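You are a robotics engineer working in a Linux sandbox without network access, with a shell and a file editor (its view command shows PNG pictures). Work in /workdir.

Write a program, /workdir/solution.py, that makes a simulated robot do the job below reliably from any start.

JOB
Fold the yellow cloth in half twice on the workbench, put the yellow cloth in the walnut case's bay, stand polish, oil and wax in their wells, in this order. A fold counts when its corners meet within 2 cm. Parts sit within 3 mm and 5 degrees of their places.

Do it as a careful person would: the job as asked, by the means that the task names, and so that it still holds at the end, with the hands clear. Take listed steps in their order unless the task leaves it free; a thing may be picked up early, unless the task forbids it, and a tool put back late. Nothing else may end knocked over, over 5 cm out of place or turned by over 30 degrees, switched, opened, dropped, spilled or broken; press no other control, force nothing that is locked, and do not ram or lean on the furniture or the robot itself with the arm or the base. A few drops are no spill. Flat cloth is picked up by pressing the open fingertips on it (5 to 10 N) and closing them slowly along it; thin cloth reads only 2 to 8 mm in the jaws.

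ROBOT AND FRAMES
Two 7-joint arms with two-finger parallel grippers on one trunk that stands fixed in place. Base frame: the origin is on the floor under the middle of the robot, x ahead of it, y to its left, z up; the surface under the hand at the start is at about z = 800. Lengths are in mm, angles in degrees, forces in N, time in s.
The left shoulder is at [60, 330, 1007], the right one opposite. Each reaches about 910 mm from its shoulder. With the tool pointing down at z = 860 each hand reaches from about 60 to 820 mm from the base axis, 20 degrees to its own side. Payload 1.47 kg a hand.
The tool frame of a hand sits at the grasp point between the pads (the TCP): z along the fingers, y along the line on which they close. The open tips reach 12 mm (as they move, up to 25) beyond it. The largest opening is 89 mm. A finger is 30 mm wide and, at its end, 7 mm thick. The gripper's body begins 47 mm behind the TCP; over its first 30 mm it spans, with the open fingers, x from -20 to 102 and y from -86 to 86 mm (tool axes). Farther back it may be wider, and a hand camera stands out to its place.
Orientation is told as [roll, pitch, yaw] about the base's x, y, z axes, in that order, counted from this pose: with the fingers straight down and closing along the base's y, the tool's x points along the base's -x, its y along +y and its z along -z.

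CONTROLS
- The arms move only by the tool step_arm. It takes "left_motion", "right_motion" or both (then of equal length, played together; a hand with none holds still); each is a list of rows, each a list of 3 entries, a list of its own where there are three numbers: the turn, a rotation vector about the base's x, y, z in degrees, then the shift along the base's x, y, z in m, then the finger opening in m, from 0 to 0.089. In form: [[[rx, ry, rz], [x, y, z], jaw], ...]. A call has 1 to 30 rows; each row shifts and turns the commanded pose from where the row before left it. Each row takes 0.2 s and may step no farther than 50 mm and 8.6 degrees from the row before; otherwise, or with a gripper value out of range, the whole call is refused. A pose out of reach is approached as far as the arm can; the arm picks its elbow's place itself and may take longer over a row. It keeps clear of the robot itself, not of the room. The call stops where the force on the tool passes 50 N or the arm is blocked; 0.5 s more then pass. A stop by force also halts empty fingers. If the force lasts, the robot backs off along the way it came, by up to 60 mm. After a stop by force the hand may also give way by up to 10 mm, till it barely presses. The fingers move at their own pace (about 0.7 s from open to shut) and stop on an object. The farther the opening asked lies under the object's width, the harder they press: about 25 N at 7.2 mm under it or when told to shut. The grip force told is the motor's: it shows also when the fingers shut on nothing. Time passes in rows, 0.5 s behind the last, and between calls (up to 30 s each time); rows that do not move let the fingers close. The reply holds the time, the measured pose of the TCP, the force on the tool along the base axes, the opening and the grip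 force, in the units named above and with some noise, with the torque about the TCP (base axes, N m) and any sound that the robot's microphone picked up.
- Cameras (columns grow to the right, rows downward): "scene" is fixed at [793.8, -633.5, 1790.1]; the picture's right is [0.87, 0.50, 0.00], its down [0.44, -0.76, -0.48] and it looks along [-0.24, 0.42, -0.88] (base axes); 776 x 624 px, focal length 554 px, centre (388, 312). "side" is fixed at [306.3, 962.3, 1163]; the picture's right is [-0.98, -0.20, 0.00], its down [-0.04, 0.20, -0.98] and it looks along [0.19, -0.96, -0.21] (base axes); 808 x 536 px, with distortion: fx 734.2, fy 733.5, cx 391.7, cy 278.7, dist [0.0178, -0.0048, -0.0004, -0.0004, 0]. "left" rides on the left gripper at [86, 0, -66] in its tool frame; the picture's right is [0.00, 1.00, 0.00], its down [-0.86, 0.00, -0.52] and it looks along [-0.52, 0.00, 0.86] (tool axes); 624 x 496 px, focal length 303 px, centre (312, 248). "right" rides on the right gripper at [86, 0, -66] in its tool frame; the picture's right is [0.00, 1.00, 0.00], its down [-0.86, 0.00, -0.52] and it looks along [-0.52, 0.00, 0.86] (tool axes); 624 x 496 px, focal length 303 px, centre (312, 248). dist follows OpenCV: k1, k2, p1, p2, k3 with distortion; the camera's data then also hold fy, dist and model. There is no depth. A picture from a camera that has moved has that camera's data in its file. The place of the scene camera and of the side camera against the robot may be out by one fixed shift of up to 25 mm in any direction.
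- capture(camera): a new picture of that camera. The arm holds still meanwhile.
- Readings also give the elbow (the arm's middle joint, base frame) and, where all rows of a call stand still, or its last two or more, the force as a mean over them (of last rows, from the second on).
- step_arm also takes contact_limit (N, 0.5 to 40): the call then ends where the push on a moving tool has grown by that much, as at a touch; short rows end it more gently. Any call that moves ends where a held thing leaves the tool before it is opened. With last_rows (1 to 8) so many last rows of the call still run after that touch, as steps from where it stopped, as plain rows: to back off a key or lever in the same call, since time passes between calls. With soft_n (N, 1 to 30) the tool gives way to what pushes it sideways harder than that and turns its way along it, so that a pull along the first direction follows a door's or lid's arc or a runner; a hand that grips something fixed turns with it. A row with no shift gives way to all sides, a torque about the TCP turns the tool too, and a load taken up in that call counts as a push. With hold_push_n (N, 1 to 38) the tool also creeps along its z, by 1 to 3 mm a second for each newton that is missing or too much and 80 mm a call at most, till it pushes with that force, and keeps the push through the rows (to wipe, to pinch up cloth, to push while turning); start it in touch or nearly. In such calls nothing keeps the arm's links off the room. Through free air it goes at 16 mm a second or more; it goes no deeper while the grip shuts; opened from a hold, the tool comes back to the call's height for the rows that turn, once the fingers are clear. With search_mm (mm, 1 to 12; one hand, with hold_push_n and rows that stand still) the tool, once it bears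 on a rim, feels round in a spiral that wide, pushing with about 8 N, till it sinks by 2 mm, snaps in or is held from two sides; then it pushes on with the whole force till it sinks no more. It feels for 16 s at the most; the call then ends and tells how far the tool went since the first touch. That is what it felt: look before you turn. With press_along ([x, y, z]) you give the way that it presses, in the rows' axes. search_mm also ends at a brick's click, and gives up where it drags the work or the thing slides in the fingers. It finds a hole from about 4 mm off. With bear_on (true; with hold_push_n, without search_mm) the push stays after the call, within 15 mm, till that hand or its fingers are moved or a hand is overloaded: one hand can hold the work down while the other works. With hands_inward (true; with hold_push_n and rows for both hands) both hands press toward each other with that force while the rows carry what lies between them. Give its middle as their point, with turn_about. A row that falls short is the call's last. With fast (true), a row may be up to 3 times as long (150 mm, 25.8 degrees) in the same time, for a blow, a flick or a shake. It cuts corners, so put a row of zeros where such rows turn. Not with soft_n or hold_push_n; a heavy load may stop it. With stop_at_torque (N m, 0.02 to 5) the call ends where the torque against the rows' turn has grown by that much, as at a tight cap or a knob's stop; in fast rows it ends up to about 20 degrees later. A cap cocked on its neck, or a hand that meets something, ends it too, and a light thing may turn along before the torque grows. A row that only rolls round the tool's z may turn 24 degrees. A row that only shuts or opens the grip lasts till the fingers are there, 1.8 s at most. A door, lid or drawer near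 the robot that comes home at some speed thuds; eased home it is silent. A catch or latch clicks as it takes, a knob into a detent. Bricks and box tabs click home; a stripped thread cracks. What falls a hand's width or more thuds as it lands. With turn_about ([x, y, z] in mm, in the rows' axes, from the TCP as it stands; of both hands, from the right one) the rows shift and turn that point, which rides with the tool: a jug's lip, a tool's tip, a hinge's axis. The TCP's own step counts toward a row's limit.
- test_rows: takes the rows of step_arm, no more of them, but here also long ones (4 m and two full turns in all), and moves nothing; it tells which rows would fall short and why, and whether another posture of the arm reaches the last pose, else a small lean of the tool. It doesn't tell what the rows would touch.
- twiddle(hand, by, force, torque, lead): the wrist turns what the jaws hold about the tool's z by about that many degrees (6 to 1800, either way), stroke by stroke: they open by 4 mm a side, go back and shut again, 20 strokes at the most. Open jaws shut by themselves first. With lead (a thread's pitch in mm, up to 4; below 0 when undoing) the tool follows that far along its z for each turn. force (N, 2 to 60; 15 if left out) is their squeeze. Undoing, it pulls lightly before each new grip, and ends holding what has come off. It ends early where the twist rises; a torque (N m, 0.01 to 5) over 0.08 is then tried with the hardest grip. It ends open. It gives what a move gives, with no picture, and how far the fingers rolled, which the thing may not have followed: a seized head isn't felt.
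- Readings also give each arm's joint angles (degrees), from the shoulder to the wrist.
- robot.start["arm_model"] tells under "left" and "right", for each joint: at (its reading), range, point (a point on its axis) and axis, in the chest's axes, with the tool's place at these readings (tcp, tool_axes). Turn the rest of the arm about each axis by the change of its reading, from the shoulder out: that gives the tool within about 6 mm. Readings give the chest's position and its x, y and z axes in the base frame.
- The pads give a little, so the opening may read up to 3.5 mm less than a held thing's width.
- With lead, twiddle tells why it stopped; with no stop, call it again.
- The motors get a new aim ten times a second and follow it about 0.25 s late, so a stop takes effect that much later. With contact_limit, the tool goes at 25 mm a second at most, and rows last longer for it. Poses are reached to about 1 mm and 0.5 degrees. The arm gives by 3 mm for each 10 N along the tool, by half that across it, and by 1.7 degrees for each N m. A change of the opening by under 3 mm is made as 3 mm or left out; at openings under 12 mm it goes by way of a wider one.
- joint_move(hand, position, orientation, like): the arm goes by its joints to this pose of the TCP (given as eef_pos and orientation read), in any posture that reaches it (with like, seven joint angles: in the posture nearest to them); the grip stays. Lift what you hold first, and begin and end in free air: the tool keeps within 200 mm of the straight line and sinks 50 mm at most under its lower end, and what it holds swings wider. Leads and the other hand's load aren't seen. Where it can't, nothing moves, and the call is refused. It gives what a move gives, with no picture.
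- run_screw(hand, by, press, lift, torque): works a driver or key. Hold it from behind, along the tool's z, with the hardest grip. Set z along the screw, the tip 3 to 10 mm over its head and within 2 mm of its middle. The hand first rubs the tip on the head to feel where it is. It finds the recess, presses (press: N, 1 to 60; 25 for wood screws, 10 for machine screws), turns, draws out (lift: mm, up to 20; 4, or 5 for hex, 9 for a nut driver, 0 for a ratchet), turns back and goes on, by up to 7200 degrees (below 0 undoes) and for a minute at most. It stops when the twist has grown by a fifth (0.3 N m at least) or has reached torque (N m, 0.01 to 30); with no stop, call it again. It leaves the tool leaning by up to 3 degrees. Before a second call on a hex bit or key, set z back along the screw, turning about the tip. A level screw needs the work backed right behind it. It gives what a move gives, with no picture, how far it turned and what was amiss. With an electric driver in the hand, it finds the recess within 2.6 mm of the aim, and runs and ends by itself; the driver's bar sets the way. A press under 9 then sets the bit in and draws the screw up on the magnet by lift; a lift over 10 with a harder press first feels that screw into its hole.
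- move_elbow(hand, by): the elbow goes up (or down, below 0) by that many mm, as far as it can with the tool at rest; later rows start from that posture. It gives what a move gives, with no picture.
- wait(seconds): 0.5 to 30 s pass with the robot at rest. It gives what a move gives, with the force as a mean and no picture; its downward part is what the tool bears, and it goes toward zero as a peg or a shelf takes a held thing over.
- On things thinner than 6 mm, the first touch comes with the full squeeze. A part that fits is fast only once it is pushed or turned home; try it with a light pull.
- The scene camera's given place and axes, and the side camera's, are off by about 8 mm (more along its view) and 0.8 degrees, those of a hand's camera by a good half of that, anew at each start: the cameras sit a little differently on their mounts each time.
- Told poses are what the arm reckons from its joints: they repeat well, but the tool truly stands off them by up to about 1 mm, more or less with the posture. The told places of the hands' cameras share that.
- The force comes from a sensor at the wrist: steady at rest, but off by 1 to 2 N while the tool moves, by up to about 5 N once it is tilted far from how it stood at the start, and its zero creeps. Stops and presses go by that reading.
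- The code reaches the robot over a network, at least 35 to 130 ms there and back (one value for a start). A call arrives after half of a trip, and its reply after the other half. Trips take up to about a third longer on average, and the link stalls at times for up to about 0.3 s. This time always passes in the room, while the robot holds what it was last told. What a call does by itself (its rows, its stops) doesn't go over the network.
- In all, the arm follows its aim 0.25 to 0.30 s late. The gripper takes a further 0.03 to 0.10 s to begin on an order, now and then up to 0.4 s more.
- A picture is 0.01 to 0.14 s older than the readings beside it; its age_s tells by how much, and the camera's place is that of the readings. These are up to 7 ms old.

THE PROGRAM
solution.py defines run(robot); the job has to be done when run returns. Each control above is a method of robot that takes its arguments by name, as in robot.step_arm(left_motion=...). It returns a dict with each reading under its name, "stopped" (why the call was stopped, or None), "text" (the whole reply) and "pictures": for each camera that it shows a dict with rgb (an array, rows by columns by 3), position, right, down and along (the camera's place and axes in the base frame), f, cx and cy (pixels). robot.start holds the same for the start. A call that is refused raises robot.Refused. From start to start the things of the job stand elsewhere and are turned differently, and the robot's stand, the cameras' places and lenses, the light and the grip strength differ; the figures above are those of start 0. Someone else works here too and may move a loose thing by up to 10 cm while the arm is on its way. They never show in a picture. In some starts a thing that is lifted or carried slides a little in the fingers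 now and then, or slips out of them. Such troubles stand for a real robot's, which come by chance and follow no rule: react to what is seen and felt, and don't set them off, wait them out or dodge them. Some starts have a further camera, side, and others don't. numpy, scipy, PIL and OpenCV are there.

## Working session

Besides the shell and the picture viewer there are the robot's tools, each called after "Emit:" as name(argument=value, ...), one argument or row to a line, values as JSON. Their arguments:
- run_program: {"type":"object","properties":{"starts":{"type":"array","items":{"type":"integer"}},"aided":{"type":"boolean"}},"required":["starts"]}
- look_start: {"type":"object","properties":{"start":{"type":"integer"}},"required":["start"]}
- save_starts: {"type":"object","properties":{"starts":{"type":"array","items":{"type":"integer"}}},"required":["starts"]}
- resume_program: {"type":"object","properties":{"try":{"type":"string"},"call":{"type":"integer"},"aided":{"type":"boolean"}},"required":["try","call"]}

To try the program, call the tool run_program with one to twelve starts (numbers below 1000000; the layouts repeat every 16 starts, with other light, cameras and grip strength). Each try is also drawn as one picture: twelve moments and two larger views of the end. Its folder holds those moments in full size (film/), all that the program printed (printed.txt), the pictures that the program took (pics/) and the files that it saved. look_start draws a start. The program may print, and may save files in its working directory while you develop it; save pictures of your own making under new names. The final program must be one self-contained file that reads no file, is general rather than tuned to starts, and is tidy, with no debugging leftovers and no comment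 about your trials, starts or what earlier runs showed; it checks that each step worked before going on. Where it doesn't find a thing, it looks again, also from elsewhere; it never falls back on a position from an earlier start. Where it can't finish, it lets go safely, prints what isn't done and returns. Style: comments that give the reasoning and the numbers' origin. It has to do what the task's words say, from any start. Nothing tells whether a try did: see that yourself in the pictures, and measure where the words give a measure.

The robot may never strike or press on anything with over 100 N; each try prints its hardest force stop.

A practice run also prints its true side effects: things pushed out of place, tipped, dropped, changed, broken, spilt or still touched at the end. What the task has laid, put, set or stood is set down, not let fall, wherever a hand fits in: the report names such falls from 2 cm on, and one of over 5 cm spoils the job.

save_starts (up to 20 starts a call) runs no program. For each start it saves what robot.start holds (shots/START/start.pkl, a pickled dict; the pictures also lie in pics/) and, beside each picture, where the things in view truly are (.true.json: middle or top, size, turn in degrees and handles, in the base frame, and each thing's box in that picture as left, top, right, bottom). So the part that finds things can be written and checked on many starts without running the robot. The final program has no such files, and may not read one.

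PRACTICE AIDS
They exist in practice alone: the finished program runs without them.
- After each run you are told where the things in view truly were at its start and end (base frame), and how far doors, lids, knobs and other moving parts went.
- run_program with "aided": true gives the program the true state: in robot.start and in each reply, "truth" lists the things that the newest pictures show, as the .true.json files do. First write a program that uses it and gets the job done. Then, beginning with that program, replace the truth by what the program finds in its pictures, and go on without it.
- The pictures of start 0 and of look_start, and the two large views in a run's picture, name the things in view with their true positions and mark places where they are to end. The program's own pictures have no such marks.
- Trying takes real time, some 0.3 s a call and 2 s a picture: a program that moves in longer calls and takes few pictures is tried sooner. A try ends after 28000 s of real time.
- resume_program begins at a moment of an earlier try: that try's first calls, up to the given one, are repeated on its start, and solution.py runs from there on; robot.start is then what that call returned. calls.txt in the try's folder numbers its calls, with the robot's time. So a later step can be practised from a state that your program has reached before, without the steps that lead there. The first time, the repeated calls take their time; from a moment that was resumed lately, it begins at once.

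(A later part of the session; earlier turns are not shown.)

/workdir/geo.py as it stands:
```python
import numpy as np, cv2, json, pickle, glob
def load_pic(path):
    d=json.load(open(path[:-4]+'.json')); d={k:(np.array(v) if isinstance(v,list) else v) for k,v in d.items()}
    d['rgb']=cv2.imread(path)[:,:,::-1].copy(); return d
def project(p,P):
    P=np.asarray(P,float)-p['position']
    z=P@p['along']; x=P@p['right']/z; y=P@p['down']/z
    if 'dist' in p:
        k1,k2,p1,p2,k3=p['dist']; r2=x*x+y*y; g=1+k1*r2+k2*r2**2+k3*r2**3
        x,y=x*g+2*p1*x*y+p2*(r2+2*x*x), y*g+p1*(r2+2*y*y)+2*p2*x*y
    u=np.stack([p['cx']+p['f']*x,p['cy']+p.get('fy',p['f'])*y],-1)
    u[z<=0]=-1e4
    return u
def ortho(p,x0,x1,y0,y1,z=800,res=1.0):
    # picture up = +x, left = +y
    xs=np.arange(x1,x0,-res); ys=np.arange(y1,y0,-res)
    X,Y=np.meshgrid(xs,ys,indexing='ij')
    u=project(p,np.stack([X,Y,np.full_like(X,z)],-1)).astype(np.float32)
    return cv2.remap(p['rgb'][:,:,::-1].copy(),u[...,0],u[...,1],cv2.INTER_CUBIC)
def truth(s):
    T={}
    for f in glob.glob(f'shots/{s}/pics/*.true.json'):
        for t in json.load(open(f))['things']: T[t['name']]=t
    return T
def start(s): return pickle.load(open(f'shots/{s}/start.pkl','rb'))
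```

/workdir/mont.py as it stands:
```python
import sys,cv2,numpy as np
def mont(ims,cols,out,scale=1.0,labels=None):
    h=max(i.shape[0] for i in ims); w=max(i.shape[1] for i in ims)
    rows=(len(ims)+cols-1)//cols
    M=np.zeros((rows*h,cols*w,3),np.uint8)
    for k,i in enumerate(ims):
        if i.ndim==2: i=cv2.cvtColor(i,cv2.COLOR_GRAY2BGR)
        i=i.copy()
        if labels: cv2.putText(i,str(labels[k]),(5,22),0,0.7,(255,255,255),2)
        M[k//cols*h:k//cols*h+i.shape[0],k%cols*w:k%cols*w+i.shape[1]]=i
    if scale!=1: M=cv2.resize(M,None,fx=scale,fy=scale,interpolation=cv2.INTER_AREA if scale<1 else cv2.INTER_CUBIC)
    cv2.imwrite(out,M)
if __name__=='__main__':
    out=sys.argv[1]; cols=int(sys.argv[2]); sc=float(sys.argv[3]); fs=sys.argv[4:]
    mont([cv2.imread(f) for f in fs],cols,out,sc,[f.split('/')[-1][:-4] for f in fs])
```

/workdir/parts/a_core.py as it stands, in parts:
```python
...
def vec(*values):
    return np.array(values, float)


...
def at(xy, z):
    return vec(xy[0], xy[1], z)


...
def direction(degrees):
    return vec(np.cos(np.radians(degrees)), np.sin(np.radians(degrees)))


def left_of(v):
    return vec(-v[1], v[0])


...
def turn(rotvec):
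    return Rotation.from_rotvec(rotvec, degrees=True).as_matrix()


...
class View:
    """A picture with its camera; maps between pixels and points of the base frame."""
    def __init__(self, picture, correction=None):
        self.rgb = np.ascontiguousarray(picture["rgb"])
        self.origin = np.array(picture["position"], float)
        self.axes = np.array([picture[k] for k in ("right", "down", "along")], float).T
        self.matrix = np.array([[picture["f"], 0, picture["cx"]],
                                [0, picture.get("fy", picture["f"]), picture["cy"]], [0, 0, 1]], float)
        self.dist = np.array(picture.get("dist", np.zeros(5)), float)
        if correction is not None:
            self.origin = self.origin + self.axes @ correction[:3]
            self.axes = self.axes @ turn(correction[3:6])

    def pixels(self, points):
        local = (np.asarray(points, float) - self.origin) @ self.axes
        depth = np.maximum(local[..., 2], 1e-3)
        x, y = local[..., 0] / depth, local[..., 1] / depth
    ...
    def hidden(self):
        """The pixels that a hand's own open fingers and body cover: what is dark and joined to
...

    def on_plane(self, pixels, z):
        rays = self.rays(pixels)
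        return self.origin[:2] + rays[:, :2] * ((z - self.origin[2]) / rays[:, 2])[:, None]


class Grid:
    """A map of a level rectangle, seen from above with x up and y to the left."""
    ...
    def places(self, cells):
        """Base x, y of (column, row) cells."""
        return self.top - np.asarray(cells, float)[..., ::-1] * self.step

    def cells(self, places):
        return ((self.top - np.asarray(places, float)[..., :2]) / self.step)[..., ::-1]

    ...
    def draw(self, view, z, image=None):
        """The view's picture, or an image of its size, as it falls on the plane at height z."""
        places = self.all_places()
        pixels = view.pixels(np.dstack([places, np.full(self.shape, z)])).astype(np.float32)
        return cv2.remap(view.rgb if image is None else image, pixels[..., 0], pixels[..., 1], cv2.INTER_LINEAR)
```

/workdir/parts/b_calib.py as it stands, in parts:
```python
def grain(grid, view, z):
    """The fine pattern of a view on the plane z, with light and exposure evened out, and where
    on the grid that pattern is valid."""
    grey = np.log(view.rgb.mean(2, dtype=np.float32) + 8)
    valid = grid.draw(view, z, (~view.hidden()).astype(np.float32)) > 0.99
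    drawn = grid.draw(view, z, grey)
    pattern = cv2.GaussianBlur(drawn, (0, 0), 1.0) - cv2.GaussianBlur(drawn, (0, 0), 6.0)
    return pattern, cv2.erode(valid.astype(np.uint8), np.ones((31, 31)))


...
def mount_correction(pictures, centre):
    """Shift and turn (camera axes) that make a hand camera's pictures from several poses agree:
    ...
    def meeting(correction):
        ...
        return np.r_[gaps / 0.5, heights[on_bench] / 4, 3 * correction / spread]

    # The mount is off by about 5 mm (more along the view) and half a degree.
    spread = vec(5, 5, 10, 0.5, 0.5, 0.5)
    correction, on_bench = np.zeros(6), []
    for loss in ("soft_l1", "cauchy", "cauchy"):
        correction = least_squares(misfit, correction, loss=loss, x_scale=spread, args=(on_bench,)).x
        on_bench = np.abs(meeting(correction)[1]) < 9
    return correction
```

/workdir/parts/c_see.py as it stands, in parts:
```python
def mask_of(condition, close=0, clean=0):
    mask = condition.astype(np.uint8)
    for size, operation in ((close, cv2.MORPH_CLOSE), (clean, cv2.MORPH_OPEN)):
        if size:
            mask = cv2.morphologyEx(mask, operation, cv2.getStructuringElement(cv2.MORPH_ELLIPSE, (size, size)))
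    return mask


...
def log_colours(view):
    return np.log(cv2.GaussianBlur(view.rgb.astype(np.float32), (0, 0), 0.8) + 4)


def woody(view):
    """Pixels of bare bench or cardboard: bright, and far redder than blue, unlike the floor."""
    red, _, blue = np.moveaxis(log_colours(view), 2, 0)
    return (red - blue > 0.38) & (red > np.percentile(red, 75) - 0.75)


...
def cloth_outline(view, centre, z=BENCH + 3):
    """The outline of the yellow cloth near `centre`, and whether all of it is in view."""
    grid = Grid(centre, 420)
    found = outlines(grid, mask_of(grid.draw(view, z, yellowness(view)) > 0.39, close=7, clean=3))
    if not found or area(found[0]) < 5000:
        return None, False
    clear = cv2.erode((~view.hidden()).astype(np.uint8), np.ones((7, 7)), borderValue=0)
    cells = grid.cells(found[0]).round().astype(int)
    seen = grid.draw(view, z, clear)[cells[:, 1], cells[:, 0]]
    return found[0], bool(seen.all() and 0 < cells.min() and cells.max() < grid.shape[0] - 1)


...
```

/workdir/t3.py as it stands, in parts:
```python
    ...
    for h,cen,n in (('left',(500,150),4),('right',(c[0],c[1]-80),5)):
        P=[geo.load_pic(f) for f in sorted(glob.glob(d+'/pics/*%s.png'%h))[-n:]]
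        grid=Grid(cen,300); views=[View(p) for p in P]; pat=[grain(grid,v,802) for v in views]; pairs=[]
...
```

```bash
cd /workdir && cat e6.py e10.py; for r in 006 007 008 009 013 014; do echo "== $r"; grep -E "cap|dist" runs/${r}_start14/log.txt | tail -4 | cut -c1-170; done; python3 mont.py v/a.png 4 0.7 runs/00{5,6,7,8,9}_start14/L3.png runs/01{0,1,2,3}_start14/L3.png 2>&1 | tail -1; ls runs/01*_start14/*.png
```

```text
def run(robot):
    robot=Spy(robot); g=Arms(robot)
    x0=250; c=vec(x0+215,140)
    robot.capture(camera='left'); C=robot.corners()[:,:2]; m=C.mean(0)
    C[3]+=vec(0,10)
    e=unit(C[0]-C[1]); n=left_of(e)
    pinch2(g,{'left':(C[0]-e*16,n),'right':(C[1]+e*16,n)},w=36,inset=15)
    robot.capture(camera='left');robot.capture(camera='right')
    g.move({'left':arc(g.aim['left'][:2],C[3]-e*16-n*10,835,840,105),'right':arc(g.aim['right'][:2],C[2]+e*16-n*10,835,840,105)})
    robot.capture(camera='left');robot.capture(camera='right'); robot.capture(camera='side')
    g.move({h:[dict(jaw=40),dict(z=900)] for h in HANDS})
    look(g,'left',c-vec(100,0),330,'L3',{'right':[dict(p=vec(330,-300,1050))]}); report(g)
    robot.capture(camera='side')
def run(robot):
    robot=Spy(robot); g=Arms(robot); h='left'
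    m=vec(478,205); d=direction(SIDE); e=left_of(d)
    yaw=g.yaw_for(h,m,heading(d)-90,180,prefer=180); s=-1 if direction(yaw+90)@d>0 else 1
    p=m+d*INSET
    def pose(z,roll,**k): return dict(p=at(p-direction(yaw+90)*25*np.sin(np.radians(roll*s)),z),roll=roll*s,yaw=yaw,pitch=0,**k)
    g.move({h:[pose(900,R0,jaw=W),pose(845,R0)]})
    g.move({h:[dict(z=812,pace=3)]},contact_limit=5)
    g.move({h:[dict(z=g.aim[h][2]-PRESS),dict(rows=2)]})
    robot.capture(camera=h)
    z=g.aim[h][2]
    g.move({h:[pose(z+1.5,R1,jaw=W/2,rows=3),dict(rows=1)]})
    robot.capture(camera=h)
    g.move({h:[pose(z+2,R2,jaw=0,rows=3),dict(rows=1)]})
    robot.capture(camera=h)
    g.move({h:[dict(p=at(p-d*20,900),roll=0),dict(p=at(p-d*70,1010)),dict(rows=2)]})
    robot.capture(camera='side')
    g.move({h:[dict(z=975),dict(p=at(p-d*20,945),pace=20),dict(p=at(p+d*50,870),pace=20),dict(p=at(p+d*70,838),pace=15)]})
    robot.capture(camera=h)
    g.move({h:[dict(jaw=40),dict(z=900)]})
    look(g,h,m+d*70,300,'L3'); report(g)
== 006
#10 cap right [[606, 282, 806], [564, 8, 812], [417, -54, 805], [366, 218, 816]] 0.77 823.0
#12 cap left [[562, 309, 804], [575, 21, 805], [319, -2, 808], [319, 275, 818]] 0.89 822.0
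#13 cap right [[562, 309, 804], [575, 21, 805], [319, -2, 808], [319, 275, 818]] 0.89 822.0
#16 cap left [[562, 309, 804], [575, 21, 805], [293, -2, 801], [293, 274, 818]] 0.96 818.0
== 007
#14 cap side [[304, 286, 817], [303, -2, 819], [297, 0, 801], [301, 280, 801]] 0.45 831.0
#17 cap left [[299, 285, 831], [314, -4, 804], [293, 1, 801], [299, 280, 805]] 0.45 833.0
  dist (2, 1, 21) (3, 0, 26)
#18 cap side [[299, 285, 831], [314, -4, 804], [293, 1, 801], [299, 280, 805]] 0.45 833.0
== 008
#13 cap left [[579, 156, 809], [542, 162, 807], [280, 135, 801], [286, 145, 803]] 0.46 823.0
#14 cap right [[579, 156, 809], [542, 162, 807], [280, 135, 801], [286, 145, 803]] 0.46 823.0
#17 cap left [[575, 143, 811], [540, 151, 808], [282, 137, 801], [287, 146, 803]] 0.48 822.0
  dist (1, 0, 36) (3, 2, 10)
== 009
#17 cap left [[409, 131, 801], [455, 130, 801], [409, 139, 802], [409, 150, 802]] 0.23 830.0
#18 cap right [[409, 131, 801], [455, 130, 801], [409, 139, 802], [409, 150, 802]] 0.23 830.0
#21 cap left [[409, 131, 801], [455, 130, 801], [409, 139, 802], [408, 150, 802]] 0.25 825.0
  dist (1, 0, 46) (2, 0, 8) (2, 1, 46) (3, 0, 19) (3, 1, 51) (3, 2, 11)
== 013
#7 cap right [[562, 292, 803], [563, 35, 805], [278, 29, 801], [289, 252, 818]] 0.84 825.0
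#10 cap side [[579, 82, 838], [567, 79, 839], [286, 67, 846], [304, 91, 860]] 0.09 984.0
#14 cap left [[579, 155, 805], [563, 143, 807], [280, 133, 801], [322, 148, 801]] 0.51 815.0
  dist (1, 0, 20) (3, 2, 44)
== 014
#2 cap side [[580, 84, 838], [568, 81, 840], [287, 70, 846], [305, 94, 860]] 0.1 984.0
#6 cap side [[582, 84, 959], [570, 89, 959], [289, 68, 965], [303, 78, 972]] 0.08 1105.0
#9 cap side [[576, 76, 1045], [564, 81, 1046], [284, 65, 1066], [298, 74, 1073]] 0.09 1203.0
#12 cap side [[574, 175, 1045], [563, 179, 1046], [285, 143, 1065], [298, 154, 1073]] 0.08 1203.0
runs/010_start14/L0.png
runs/010_start14/L3.png
runs/010_start14/film.png
runs/011_start14/L3.png
runs/011_start14/film.png
runs/012_start14/L3.png
runs/012_start14/film.png
runs/013_start14/L3.png
runs/013_start14/film.png
runs/014_start14/film.png
```

```bash
cd /workdir && python3 - <<'E'
import cv2,mont,glob
fs=[f'runs/{r:03d}_start14/L3.png' for r in (5,6,7,8,9,11,12,13)]
mont.mont([cv2.imread(f)[90:550,90:550] for f in fs],4,'v/a.png',0.95,[f[5:8] for f in fs])
E
grep -E "dist" runs/01[12]_start14/log.txt; python3 -c "
import geo;print(geo.truth(0)['yellow cloth'])"
```

```text
runs/011_start14/log.txt:  dist (1, 0, 43) (2, 0, 24) (2, 1, 67) (3, 0, 28) (3, 1, 66) (3, 2, 16)
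runs/012_start14/log.txt:  dist (1, 0, 71) (2, 1, 78) (3, 0, 16) (3, 1, 55)
{'name': 'yellow cloth', 'centre': [577.0, 200.0, 822.0], 'corners': [[607.0, 81.0, 828.0], [599.0, 291.0, 803.0], [542.0, 296.0, 801.0], [578.0, 83.0, 806.0]], 'top_z': 852.0, 'own_corners': [[623.0, 234.0, 801.0], [542.0, 296.0, 801.0], [626.0, 258.0, 815.0], [552.0, 113.0, 805.0]], 'lies_open': 0.21, 'box': [313, 163, 477, 241]}
```

View /workdir/v/a.png

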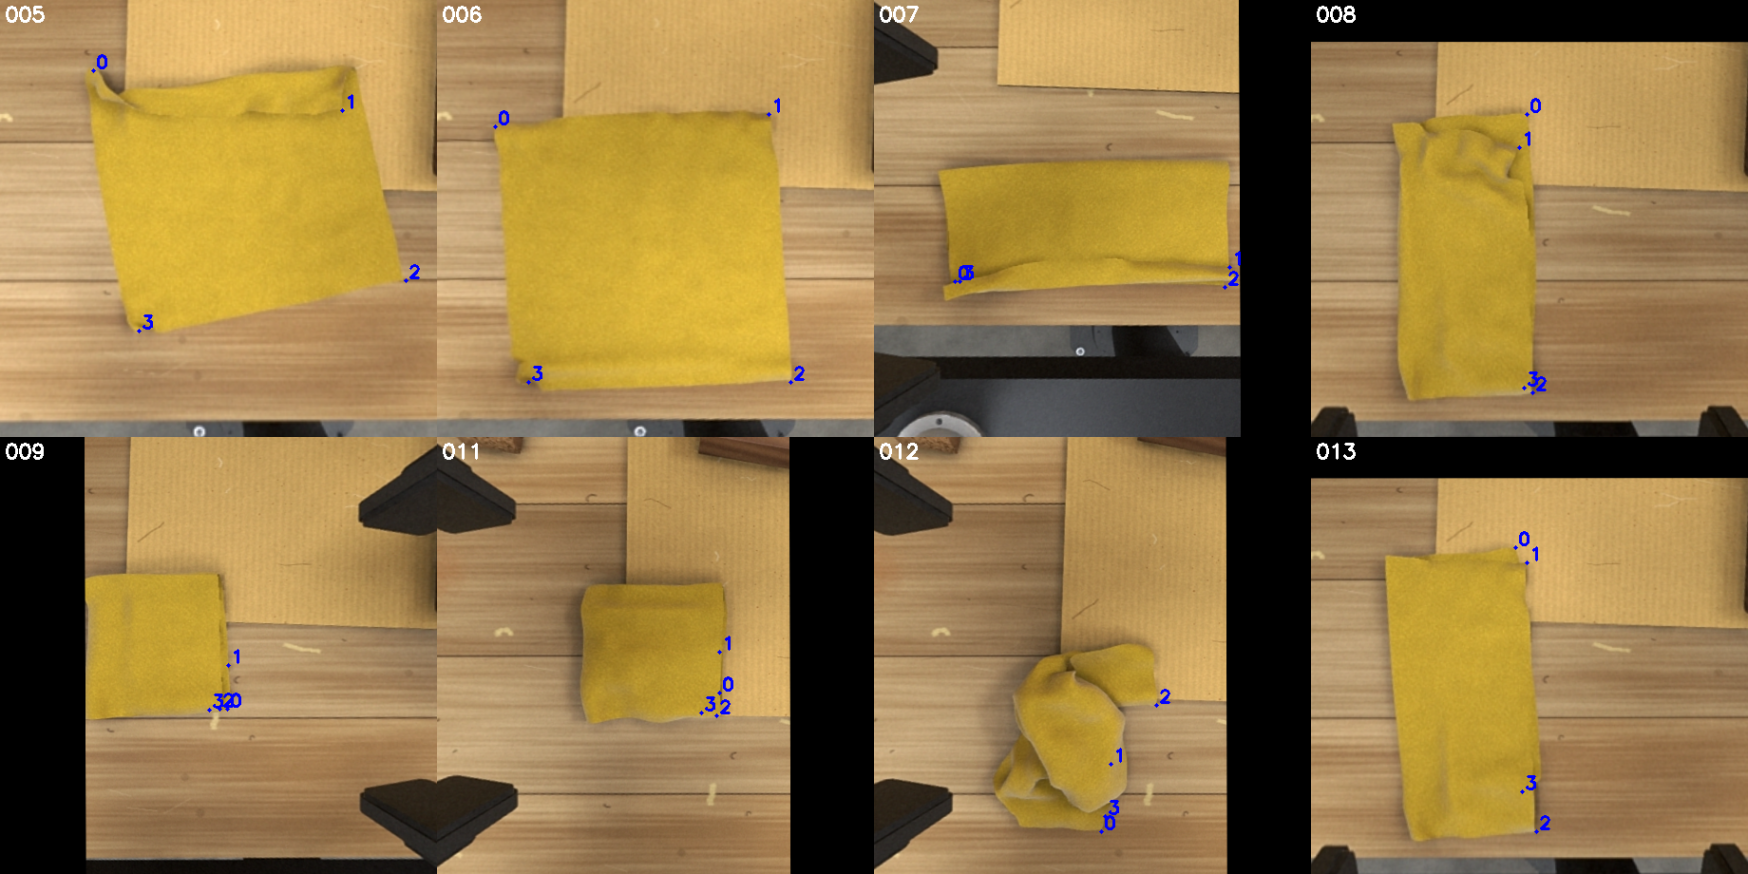

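```bash
cd /workdir && cat > parts/d_rigid.py <<'E'


def circle(diameter, middle=(0.0, 0.0)):
    """An edge model: rows of x, y and the normal that points from dark to bright."""
    normals = direction(np.linspace(0, 360, int(1.5 * diameter), endpoint=False)).T
    return np.c_[middle + normals * diameter / 2, normals]


def box(size, middle=(0.0, 0.0)):
    sides = []
    for normal in (vec(1, 0), vec(0, 1), vec(-1, 0), vec(0, -1)):
        half = abs(left_of(normal) @ size) / 2 - 10       # short of the rounded corners
        points = middle + normal * size / 2 + np.outer(np.arange(-half, half, 3.0), left_of(normal))
        sides.append(np.c_[points, np.tile(normal, (len(points), 1))])
    return np.vstack(sides)


def placed(model, pose):
    """An edge model, or a bare point, turned and shifted to the pose x, y, angle."""
    spin = np.array([direction(pose[2]), direction(pose[2] + 90)])
    if np.ndim(model) == 1:
        return model @ spin + pose[:2]
    return np.c_[model[:, :2] @ spin + pose[:2], model[:, 2:] @ spin]


def search(view, image, z, model, grid, angles=(0.0,)):
    """The pose on the grid at which the image's edges agree best with the model's."""
    drawn = cv2.GaussianBlur(grid.draw(view, z, image), (0, 0), 1.0)
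    slope = -np.dstack(np.gradient(drawn))                # the grid's rows and columns run against x and y
    slope /= np.linalg.norm(slope, axis=2, keepdims=True) + 0.03
    slope *= grid.draw(view, z, view.clear())[..., None]
    half = int(np.linalg.norm(model[:, :2], axis=1).max() / grid.step) + 2
    slope = cv2.copyMakeBorder(slope, half, half, half, half, cv2.BORDER_CONSTANT)
    best = []
    for angle in angles:
        turned = placed(model, vec(0, 0, angle))
        kernel = np.zeros((2 * half + 1, 2 * half + 1, 2), np.float32)
        np.add.at(kernel, tuple((half - turned[:, :2] / grid.step).round().astype(int).T), turned[:, 2:])
        _, score, _, cell = cv2.minMaxLoc(cv2.matchTemplate(slope, kernel, cv2.TM_CCORR))
        best.append((score, *grid.places(cell), angle))
    return vec(*max(best)[1:])


def refine(view, image, z, model, pose):
    """Draws the model onto the steepest rises within 3 mm. Gives the pose and the share of the
    model that then lies on an edge."""
    offsets = np.arange(-3, 3.01, 0.1)
    for _ in range(3):
        edge = placed(model, pose)
        points = edge[:, None, :2] + edge[:, None, 2:] * offsets[:, None]
        pixels = view.pixels(np.dstack([points, np.full(points.shape[:2], z)])).astype(np.float32)
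        rise = gaussian_filter1d(cv2.remap(image, pixels[..., 0], pixels[..., 1], cv2.INTER_CUBIC), 5, 1, order=1)
        miss, found = offsets[rise.argmax(1)], rise.max(1) > 0.003
        arm = edge[:, :2] - pose[:2]
        effect = np.c_[edge[:, 2:], np.radians(arm[:, 0] * edge[:, 3] - arm[:, 1] * edge[:, 2])]
        step = least_squares(lambda s: (effect @ s - miss) * found, np.zeros(3), loss="cauchy", f_scale=0.5).x
        pose = pose + step
    return pose, float(np.mean(found & (np.abs(effect @ step - miss) < 1.0)))
E
python3 - <<'E'
s=open('/workdir/parts/a_core.py').read()
s=s.replace('''    def on_plane(''','''    def clear(self):
        """1 where the picture shows the room, away from its rim and the hand; else 0."""
        return cv2.erode((~self.hidden()).astype(np.float32), np.ones((7, 7)), borderValue=0)

    def on_plane(''')
open('/workdir/parts/a_core.py','w').write(s)
s=open('/workdir/parts/c_see.py').read()
s=s.replace('''    clear = cv2.erode((~view.hidden()).astype(np.uint8), np.ones((7, 7)), borderValue=0)
''','').replace("grid.draw(view, z, clear)[cells","grid.draw(view, z, view.clear())[cells")
open('/workdir/parts/c_see.py','w').write(s)
E
cat > t6.py <<'E'
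import geo,glob,pickle,time,sys,mont
exec(''.join(open(f'parts/{p}.py').read() for p in ('a_core','b_calib','c_see','d_rigid')))
np.set_printoptions(suppress=True,linewidth=200,precision=1)
C=pickle.load(open('v/calib.pkl','rb'))
for d in sorted(glob.glob('runs/015_*')):
    T=pickle.load(open(d+'/T.pkl','rb')); c=T['walnut case']['centre']
    P=[geo.load_pic(f) for f in sorted(glob.glob(d+'/pics/*right.png'))[-5:]]
    v=View(P[0],C[d,'right']); im=np.ascontiguousarray(log_colours(v)[...,0])
    M=box(vec(284,200)); t=time.time()
    p=search(v,im,832,M,Grid(v.origin,330,2.0),np.arange(-130,-49,2)); q,s=refine(v,im,832,M,p)
    print(d,p-[*c[:2],T['walnut case']['yaw']],q-[*c[:2],T['walnut case']['yaw']],round(s,2),round(time.time()-t,1))
    R=np.array([direction(q[2]),direction(q[2]+90)])
    for k in (3,4):
        v=View(P[k],C[d,'right']); im=np.ascontiguousarray(log_colours(v)[...,0]); out=[]
        for w,D in (((99,68),37.5),((99,10),29.5),((99,-60),50.5)):
            r=[(refine(v,im,832,circle(dd),vec(*placed(vec(*w),q),0)),dd) for dd in (D,)]
            (pp,s),dd=r[0]
            # radius
            offs=np.arange(-3,3.01,0.1); e=placed(circle(D),pp); pts=e[:,None,:2]+e[:,None,2:]*offs[:,None]; px=v.pixels(np.dstack([pts,np.full(pts.shape[:2],832)])).astype(np.float32)
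            rise=gaussian_filter1d(cv2.remap(im,px[...,0],px[...,1],cv2.INTER_CUBIC),5,1,order=1)
            out+=[R@(pp[:2]-q[:2]),round(D+2*np.median(offs[rise.argmax(1)]),1),round(s,2)]
        print('      ',*out)
E
python3 t6.py
```

```text
runs/015_start16 [ 0.3 -5.7  0. ] [ 0.7 -6.5 -0.4] 0.94 0.4
       [93.7 67.6] 37.1 1.0 [97.9  9.7] 28.6 0.36 [ 93.4 -60.4] 50.1 1.0
       [93.1 68. ] 37.1 0.93 [96.9 10.6] 27.4 0.36 [ 92.5 -60.2] 50.3 1.0
runs/015_start21 [-0.2 -6.5  1. ] [-0.6 -6.9  0.6] 0.91 0.4
       [93.1 67.1] 36.7 0.82 [97.1  9.7] 27.4 0.43 [ 92.7 -60.5] 49.9 1.0
       [93.3 67.3] 36.6 0.96 [96.4 10.9] 27.0 0.39 [ 92.9 -60.4] 49.9 1.0
runs/015_start28 [ 0.  -8.6  1. ] [-0.8 -7.9  0.5] 0.92 0.4
       [92.5 67.6] 36.9 0.88 [96.7 10. ] 27.7 0.39 [ 92.4 -60. ] 50.3 1.0
       [93.2 67.3] 36.9 0.93 [97.8 10.2] 28.4 0.41 [ 93.1 -60.1] 50.1 0.99
runs/015_start35 [ 0.8 -7.1  0. ] [ 0.1 -8.4  0.4] 0.92 0.4
       [93.5 67.9] 37.1 0.98 [97.5  9.7] 28.2 0.43 [ 93.1 -60.5] 50.5 1.0
       [93.8 68.2] 37.1 0.96 [98.   9.8] 28.3 0.41 [ 93.3 -60.2] 50.3 1.0
runs/015_start4 [ 1.4 -3.3 -1. ] [ 0.8 -2.3  0.3] 0.53 0.4
       [96.4 68.1] 37.5 1.0 [96.3  8.2] 29.3 0.91 [ 96.2 -63.8] 51.3 0.97
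       [95.4 68.9] 37.5 1.0 [95.3  9.1] 29.1 1.0 [ 95.4 -62.7] 51.1 1.0
runs/015_start9 [ 0.4 -5.6  0. ] [ 0.1 -6.8  0.4] 0.94 0.4
       [93.3 67.2] 36.9 0.82 [93.6  9.8] 28.5 0.84 [ 93.1 -60.5] 50.1 1.0
       [93.1 67.3] 36.9 0.96 [97.5  9.7] 27.9 0.41 [ 92.9 -60.3] 49.9 1.0
```

```bash
cd /workdir && cat > t7.py <<'E'
import geo,glob,pickle,time,sys,mont
exec(''.join(open(f'parts/{p}.py').read() for p in ('a_core','b_calib','c_see','d_rigid')))
C=pickle.load(open('v/calib.pkl','rb')); ims=[]
for d in ('runs/015_start16','runs/015_start4'):
    T=pickle.load(open(d+'/T.pkl','rb')); c=T['walnut case']['centre']
    P=[geo.load_pic(f) for f in sorted(glob.glob(d+'/pics/*right.png'))[-5:]]
    v=View(P[0],C[d,'right']); G=Grid(c,(120,170),0.4); im=G.draw(v,832)[:,:,::-1].copy()
    for M,p in ((box(vec(284,200)),vec(*c[:2],T['walnut case']['yaw'])),(box(vec(190,184)),vec(*T["walnut case's bay"]['top'][:2],T['walnut case']['yaw']))):
        for q in G.cells(placed(M,p)[:,:2]): cv2.circle(im,tuple(q.round().astype(int)),1,(0,255,0),-1)
    ims.append(im)
mont.mont(ims,2,'v/a.png',1)
E
python3 t7.py
```

```text
(no output)
```

View /workdir/v/a.png

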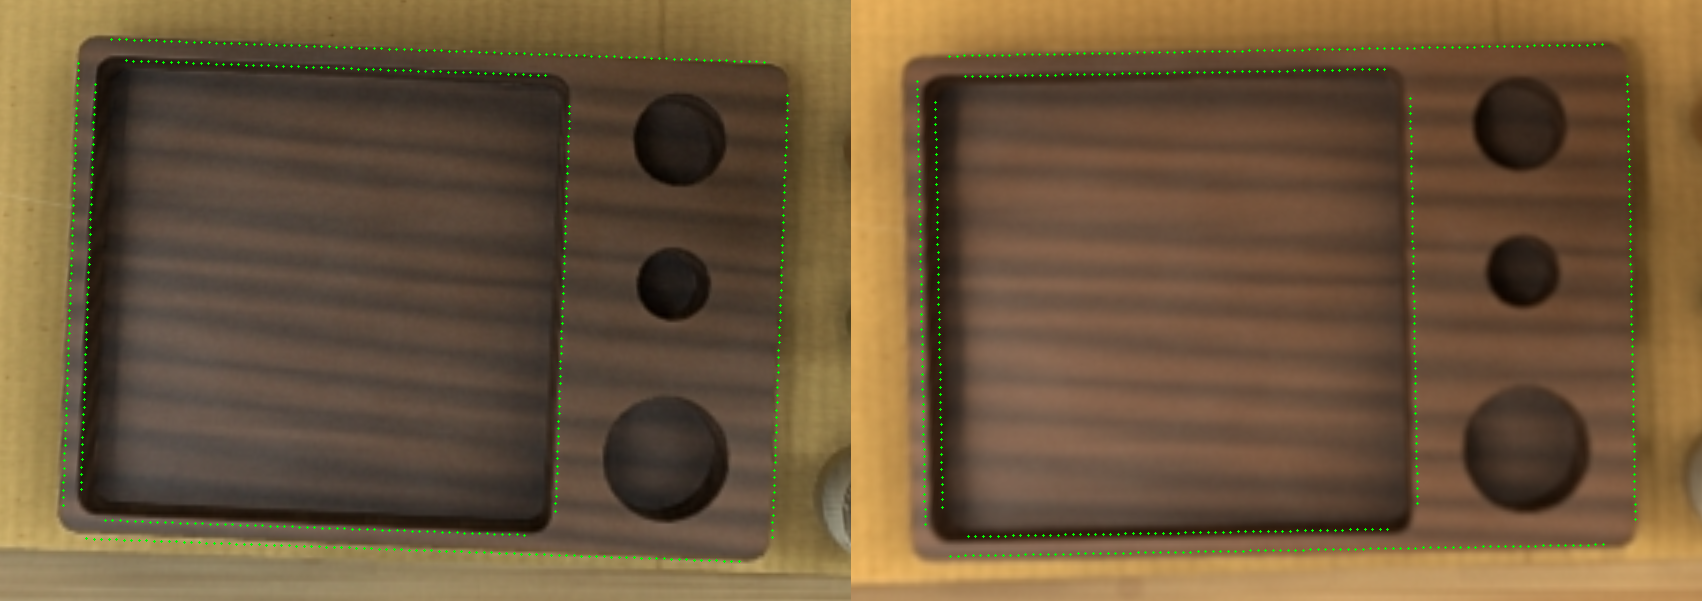

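```bash
cd /workdir && python3 - <<'E'
s=open('/workdir/parts/b_calib.py').read()
s=s.replace('''    valid = grid.draw(view, z, (~view.hidden()).astype(np.float32)) > 0.99
''','''    valid = grid.draw(view, z, view.clear() * mask_of(woody(view), close=9)) > 0.99
''').replace("np.ones((31, 31))","np.ones((25, 25))")
open('/workdir/parts/b_calib.py','w').write(s)
E
cat > t6.py <<'E'
import geo,glob,pickle,time,sys,mont
src=''.join(open(f'parts/{p}.py').read() for p in ('a_core','b_calib','c_see','d_rigid'))
src=src.replace("    return correction\n","    g_,h_=meeting(correction); print('      n',len(g_),on_bench.sum(),'gap',np.median(np.abs(g_)).round(2),'h',np.percentile(h_[on_bench],[10,50,90]))\n    return correction\n")
exec(src)
np.set_printoptions(suppress=True,linewidth=200,precision=1)
W=(((99,67.5),37.2),((99,10),29.2),((99,-60.3),50.2))
M=np.vstack([box(vec(284,200)),box(vec(190,184),vec(-40,0))]+[circle(D,vec(*w)) for w,D in W])
C={}
for d in sorted(glob.glob('runs/015_*')):
    T=pickle.load(open(d+'/T.pkl','rb')); c=T['walnut case']['centre']; tr=vec(*c[:2],T['walnut case']['yaw'])
    print(d)
    for h,cen,n in (('left',(500,150),4),('right',(c[0],c[1]-80),5)):
        P=[geo.load_pic(f) for f in sorted(glob.glob(d+'/pics/*%s.png'%h))[-n:]]
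        k=C[d,h]=mount_correction(P,cen); out=[]
        for p in P:
            v=View(p,k); im=np.ascontiguousarray(log_colours(v)[...,0])
            q=search(v,im,832,M,Grid(c,200,2.0),np.arange(-100,-79,2)); q,s=refine(v,im,832,M,q); out+=[q-tr,round(s,2)]
        print('  ',h[0],k,*out)
pickle.dump(C,open('v/calib.pkl','wb'))
E
python3 t6.py
```

```text
runs/015_start16
      n 475 312 gap 0.53 h [-1.8  1.7  6.2]
   l [ 2.2  0.1 -1.4  0.5 -0.1  0. ] [ 1.9 30.1  0.3] 0.26 [203.1 197.7  11.2] 0.01 [ 0.4 39.4  0.7] 0.3 [ 1.5 16.8  0.2] 0.42
      n 455 366 gap 0.4 h [-2.3  0.7  3.6]
   r [-4.   0.7  4.5 -0.2 -0.   0.4] [ 1.2  0.7 -0.6] 0.9 [ 1.6  0.6 -0.6] 0.88 [ 1.4  0.1 -0.8] 0.6 [ 1.5 -0.7 -0.7] 0.45 [ 2.2 -0.  -0.8] 0.7
runs/015_start21
      n 498 343 gap 0.21 h [-3.3  0.3  3.7]
   l [-3.5  1.3 -1.3  0.1 -0.5 -0.2] [ 0.4 32.3  0.6] 0.19 [-6357543.5 -1120841.5        8.4] 0.0 [-6.9 63.1  1. ] 0.2 [ 1.8 18.4  0.8] 0.3
      n 328 201 gap 0.35 h [-1.6  2.1  4.3]
   r [-2.7  1.1 -4.8 -0.2  0.2  0.2] [-0.6  0.2  0.6] 0.83 [-0.5  0.   0.6] 0.8 [-0.8 -0.3  0.6] 0.59 [-0.9 -0.8  0.6] 0.45 [-0.6 -0.9  0.4] 0.69
runs/015_start28
      n 479 278 gap 0.36 h [-1.9  1.1  3.5]
   l [-2.4 -0.9 -9.8 -0.2 -0.1 -0. ] [-3.4 24.5  0.2] 0.16 [301.4 220.9  14.4] 0.01 [-2.5 38.6  0.1] 0.43 [-2.  24.   0.1] 0.37
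      n 400 255 gap 0.16 h [-0.1  1.7  3.2]
   r [ 3.2  0.2 -4.4 -0.4 -0.6  0.2] [-0.6 -0.9  0.5] 0.85 [-0.6 -1.1  0.6] 0.86 [-0.7 -1.1  0.6] 0.55 [-0.6 -1.6  0.5] 0.41 [-0.7 -2.2  0.4] 0.56
runs/015_start35
      n 289 224 gap 0.38 h [-4.6 -0.9  4.1]
   l [-9.7  0.3 -7.8  0.2  0.1 -0.4] [ 0.5 16.3  1. ] 0.35 [235.9 202.1   8.2] 0.01 [ 2.  53.2  0.7] 0.26 [1.4 1.  0.9] 0.62
      n 489 318 gap 0.37 h [-1.   2.   3.9]
   r [-2.7 -1.5  8.  -0.2 -0.   0.8] [ 0.3 -1.5  0.3] 0.85 [ 0.3 -2.   0.4] 0.88 [ 0.6 -2.3  0.1] 0.6 [ 0.4 -2.4  0.2] 0.45 [ 0.9 -2.8  0.2] 0.7
runs/015_start4
      n 245 189 gap 0.37 h [-2.3  1.7  4.5]
   l [ 0.5 -0.2 -0.3 -0.5  0.6  0.9] [-5.1 -3.3 -1. ] 0.63 [-5.3 20.6 -0.8] 0.26 [-14.1  19.5  -1. ] 0.27 [-3.3 -5.5 -0.7] 0.64
      n 396 187 gap 0.45 h [-0.5  3.5  7. ]
   r [  0.7   5.3 -20.5   0.2  -0.2  -0.6] [-1.4  0.6  0.5] 0.39 [ 1.9 -0.7  0.4] 0.53 [ 2.  -0.7  0.2] 0.34 [ 1.   1.4 -0.3] 0.25 [-3.   1.8  0.7] 0.43
runs/015_start9
      n 344 187 gap 0.26 h [-2.8 -0.6  3.4]
   l [ 3.3 -0.2 -5.6 -0.  -0.2 -0.1] [ 4.3 34.1  0.8] 0.19 [200. 200.  12.] 0.0 [-3.2 61.1  2.9] 0.12 [-5.3 26.6  0.9] 0.26
      n 382 292 gap 0.23 h [-2.2  1.3  4.1]
   r [ 2.8  0.8  0.  -0.1 -0.  -0.4] [0.2 0.3 0.5] 0.87 [-0.   0.1  0.6] 0.85 [ 0.2 -0.3  0.6] 0.57 [-0.2 -1.   0.5] 0.44 [-0.2 -0.9  0.5] 0.69
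```

```bash
cd /workdir && cat > t8.py <<'E'
import geo,glob,pickle,time,sys,mont
src=''.join(open(f'parts/{p}.py').read() for p in ('a_core','b_calib','c_see','d_rigid'))
src=src.replace("            self.axes = self.axes @ turn(correction[3:6])\n","            self.axes = self.axes @ turn(correction[3:6])\n            if len(correction)>6: self.matrix[0,0]*=1+correction[6]/100; self.matrix[1,1]*=1+correction[6]/100\n            if len(correction)>7: self.dist[0]+=correction[7]/100\n            if len(correction)>8: self.matrix[:2,2]+=correction[8:10]\n")
exec(src)
np.set_printoptions(suppress=True,linewidth=200,precision=1)
W=(((99,67.5),37.2),((99,10),29.2),((99,-60.3),50.2))
M=np.vstack([box(vec(284,200)),box(vec(190,184),vec(-40,0))]+[circle(D,vec(*w)) for w,D in W])
C=pickle.load(open('v/calib.pkl','rb'))
for d in sorted(glob.glob('runs/015_*')):
    T=pickle.load(open(d+'/T.pkl','rb')); c=T['walnut case']['centre']; tr=vec(*c[:2],T['walnut case']['yaw'])
    P=[geo.load_pic(f) for f in sorted(glob.glob(d+'/pics/*right.png'))[-5:]]
    print(d,{k:P[0][k] for k in P[0] if k in('f','cx','cy','dist','fy')},C[d,'right'])
    for n in (6,7,10):
        x=np.r_[tr,C[d,'right'],np.zeros(n-6)]; spread=np.r_[50,50,10,5,5,10,.5,.5,.5,2,3,3,3][:n+3]
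        offs=np.arange(-3,3.01,0.1)
        for it in range(5):
            obs=[]
            for p in P:
                v=View(p,x[3:]); im=np.ascontiguousarray(log_colours(v)[...,0]); e=placed(M,x[:3])
                pts=e[:,None,:2]+e[:,None,2:]*offs[:,None]; px=v.pixels(np.dstack([pts,np.full(pts.shape[:2],832)])).astype(np.float32)
                rise=gaussian_filter1d(cv2.remap(im,px[...,0],px[...,1],cv2.INTER_CUBIC),5,1,order=1); j=rise.argmax(1)
                cl=cv2.remap(v.clear(),px[...,0],px[...,1],cv2.INTER_NEAREST).min(1)>0
                ok=cl&(rise.max(1)>0.01)&(j>0)&(j<60)&(np.sum((v.origin[:2]-e[:,:2])*e[:,2:],1)<10)
                obs.append((ok,px[np.arange(len(j)),j][ok]))
            def f(x):
                e=placed(M,x[:3]); r=[]
                for p,(ok,px) in zip(P,obs):
                    r.append(np.sum((View(p,x[3:]).on_plane(px,832)-e[ok,:2])*e[ok,2:],1))
                return np.r_[np.concatenate(r)/0.4,3*x[3:]/spread[3:]]
            x=least_squares(f,x,loss='soft_l1',x_scale=spread).x
        r=f(x); print('   ',n,x[:3]-tr,x[3:],'med',round(np.median(np.abs(r))*0.4,2),len(r))
E
python3 t8.py
```

```text
runs/015_start16 {'f': 302.7, 'cx': 312.0, 'cy': 248.0} [-4.   0.7  4.5 -0.2 -0.   0.4]
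    6 [ 0.4  0.1 -0.1] [-5.  -0.9  4.  -0.6  0.4 -0.2] med 0.29 1639
    7 [ 0.5  0.1 -0.2] [-5.  -0.8  4.6 -0.6  0.4 -0.1 -0.2] med 0.29 1640
    10 [ 0.2  0.1 -0. ] [-4.8 -1.6  4.  -0.3  0.3 -0.3  0.1  0.6 -0.6 -2.5] med 0.28 1658
runs/015_start21 {'f': 302.7, 'cx': 312.0, 'cy': 248.0} [-2.7  1.1 -4.8 -0.2  0.2  0.2]
    6 [-1.  -0.2  0.6] [-3.3  0.1 -6.6 -0.4  0.4  0.2] med 0.28 1531
    7 [-1.1 -0.2  0.7] [-3.4  0.  -7.7 -0.4  0.4  0.1  0.4] med 0.28 1531
    10 [-1.3 -0.2  0.8] [-3.6 -0.8 -6.9 -0.3  0.4  0.   0.3 -0.1 -0.6 -1.7] med 0.21 1543
runs/015_start28 {'f': 302.7, 'cx': 312.0, 'cy': 248.0} [ 3.2  0.2 -4.4 -0.4 -0.6  0.2]
    6 [-0.7 -1.   0.5] [ 2.7  0.9 -6.3 -0.4 -0.5  0.4] med 0.21 1626
    7 [-0.8 -1.   0.5] [ 2.7  0.8 -7.8 -0.4 -0.5  0.3  0.5] med 0.22 1632
    10 [-1.  -1.1  0.6] [ 2.3  0.  -6.9 -0.3 -0.5  0.2  0.4 -0.2 -0.5 -1.2] med 0.2 1639
runs/015_start35 {'f': 302.7, 'cx': 312.0, 'cy': 248.0} [-2.7 -1.5  8.  -0.2 -0.   0.8]
    6 [-0.2 -2.2  0.6] [-3.9 -2.3  7.5 -0.4  0.3  0.5] med 0.29 1700
    7 [-0.3 -2.2  0.6] [-3.9 -2.5  6.1 -0.4  0.4  0.5  0.5] med 0.3 1697
    10 [-0.4 -2.3  0.7] [-4.3 -2.7  6.7 -0.3  0.2  0.4  0.4  0.2 -1.6 -1. ] med 0.23 1714
runs/015_start4 {'f': 302.7, 'cx': 312.0, 'cy': 248.0} [  0.7   5.3 -20.5   0.2  -0.2  -0.6]
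    6 [-0.4  0.5  0.4] [ -1.2   2.6 -15.3   0.1   0.3  -0.3] med 0.51 1519
    7 [ 1.4  0.2 -0.5] [ 2.6  4.3 -1.1  0.5 -0.7  0.3 -4.8] med 0.49 1511
    10 [ 2.2  0.3 -1. ] [ 1.9  6.8 -0.7 -0.6 -1.   0.7 -5.6 -0.5 -1.7  7.8] med 0.39 1479
runs/015_start9 {'f': 302.7, 'cx': 312.0, 'cy': 248.0} [ 2.8  0.8  0.  -0.1 -0.  -0.4]
    6 [ 0.2 -0.1  0.4] [ 1.5  0.7 -1.6 -0.2  0.1 -0.1] med 0.3 1552
    7 [ 0.  -0.1  0.5] [ 1.4  0.5 -3.1 -0.2  0.2 -0.2  0.5] med 0.29 1552
    10 [ 0.  -0.2  0.5] [ 0.9  0.3 -1.7 -0.1  0.  -0.2  0.2 -0.2 -1.5 -0.6] med 0.23 1568
```

```bash
cd /workdir && cat > t9.py <<'E'
import geo,glob,pickle,time,sys,mont,json
exec(''.join(open(f'parts/{p}.py').read() for p in ('a_core','b_calib','c_see','d_rigid')))
np.set_printoptions(suppress=True,linewidth=200,precision=1)
d='runs/015_start4'
T=pickle.load(open(d+'/T.pkl','rb')); c=T['walnut case']['centre']; ims=[]
for f in sorted(glob.glob(d+'/pics/*right.png'))[-5:]:
    p=geo.load_pic(f); print({k:p[k] for k in p if k not in('rgb','right','down')})
    v=View(p); G=Grid(c,(130,180),0.6); im=G.draw(v,832)[:,:,::-1].copy()
    for M,q in ((box(vec(284,200)),vec(*c[:2],T['walnut case']['yaw'])),):
        for q in G.cells(placed(M,q)[:,:2]): cv2.circle(im,tuple(q.round().astype(int)),1,(0,255,0),-1)
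    ims.append(im)
ims.append(cv2.resize(cv2.imread(f),(545,433)))
mont.mont(ims,3,'v/a.png',1)
E
python3 t9.py; grep -A12 "#15" runs/015_start4/log.txt | cut -c1-150
```

```text
{'position': array([ 619.2,  -74. , 1209.3]), 'along': array([-0.2,  0. , -1. ]), 'f': 302.7, 'cx': 312.0, 'cy': 248.0, 'age_s': 0.102}
{'position': array([ 607.4,  -93.3, 1092.2]), 'along': array([ 0.1, -0. , -1. ]), 'f': 302.7, 'cx': 312.0, 'cy': 248.0, 'age_s': 0.102}
{'position': array([ 618.7,  -93.5, 1096.1]), 'along': array([ 0. , -0.5, -0.9]), 'f': 302.7, 'cx': 312.0, 'cy': 248.0, 'age_s': 0.108}
{'position': array([ 619.1, -220.7, 1088.3]), 'along': array([-0. , -0.2, -1. ]), 'f': 302.7, 'cx': 312.0, 'cy': 248.0, 'age_s': 0.103}
{'position': array([ 619.1, -220.2, 1089.1]), 'along': array([-0.2,  0. , -1. ]), 'f': 302.7, 'cx': 312.0, 'cy': 248.0, 'age_s': 0.104}
#15 cap right [[653, 499, 801], [613, 612, 801], [661, 513, 827], [551, 401, 801]] 0.21 860.0
#16 t=36.9(10s) r[618.2, -180.1, 1030.9] [0, 0, -90] F[-0.6, -0.1, 0.1] w88.8 g0| 
#17 cap right [[653, 499, 801], [613, 612, 801], [661, 513, 827], [551, 401, 801]] 0.21 860.0
#18 t=38.3(3s) r[618.2, -284.1, 1001.0] [0, 17, -90] F[-0.6, -0.6, 0.1] w88.8 g0| 
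#19 cap right [[653, 499, 801], [613, 612, 801], [661, 513, 827], [551, 401, 801]] 0.21 860.0
#20 t=41.3(5s) r[555.6, -220.3, 1001.8] [0, 17, 180] F[-0.1, 0.1, -0.4] w88.8 g0| 
#21 cap right [[653, 499, 801], [613, 612, 801], [661, 513, 827], [551, 401, 801]] 0.21 860.0
```

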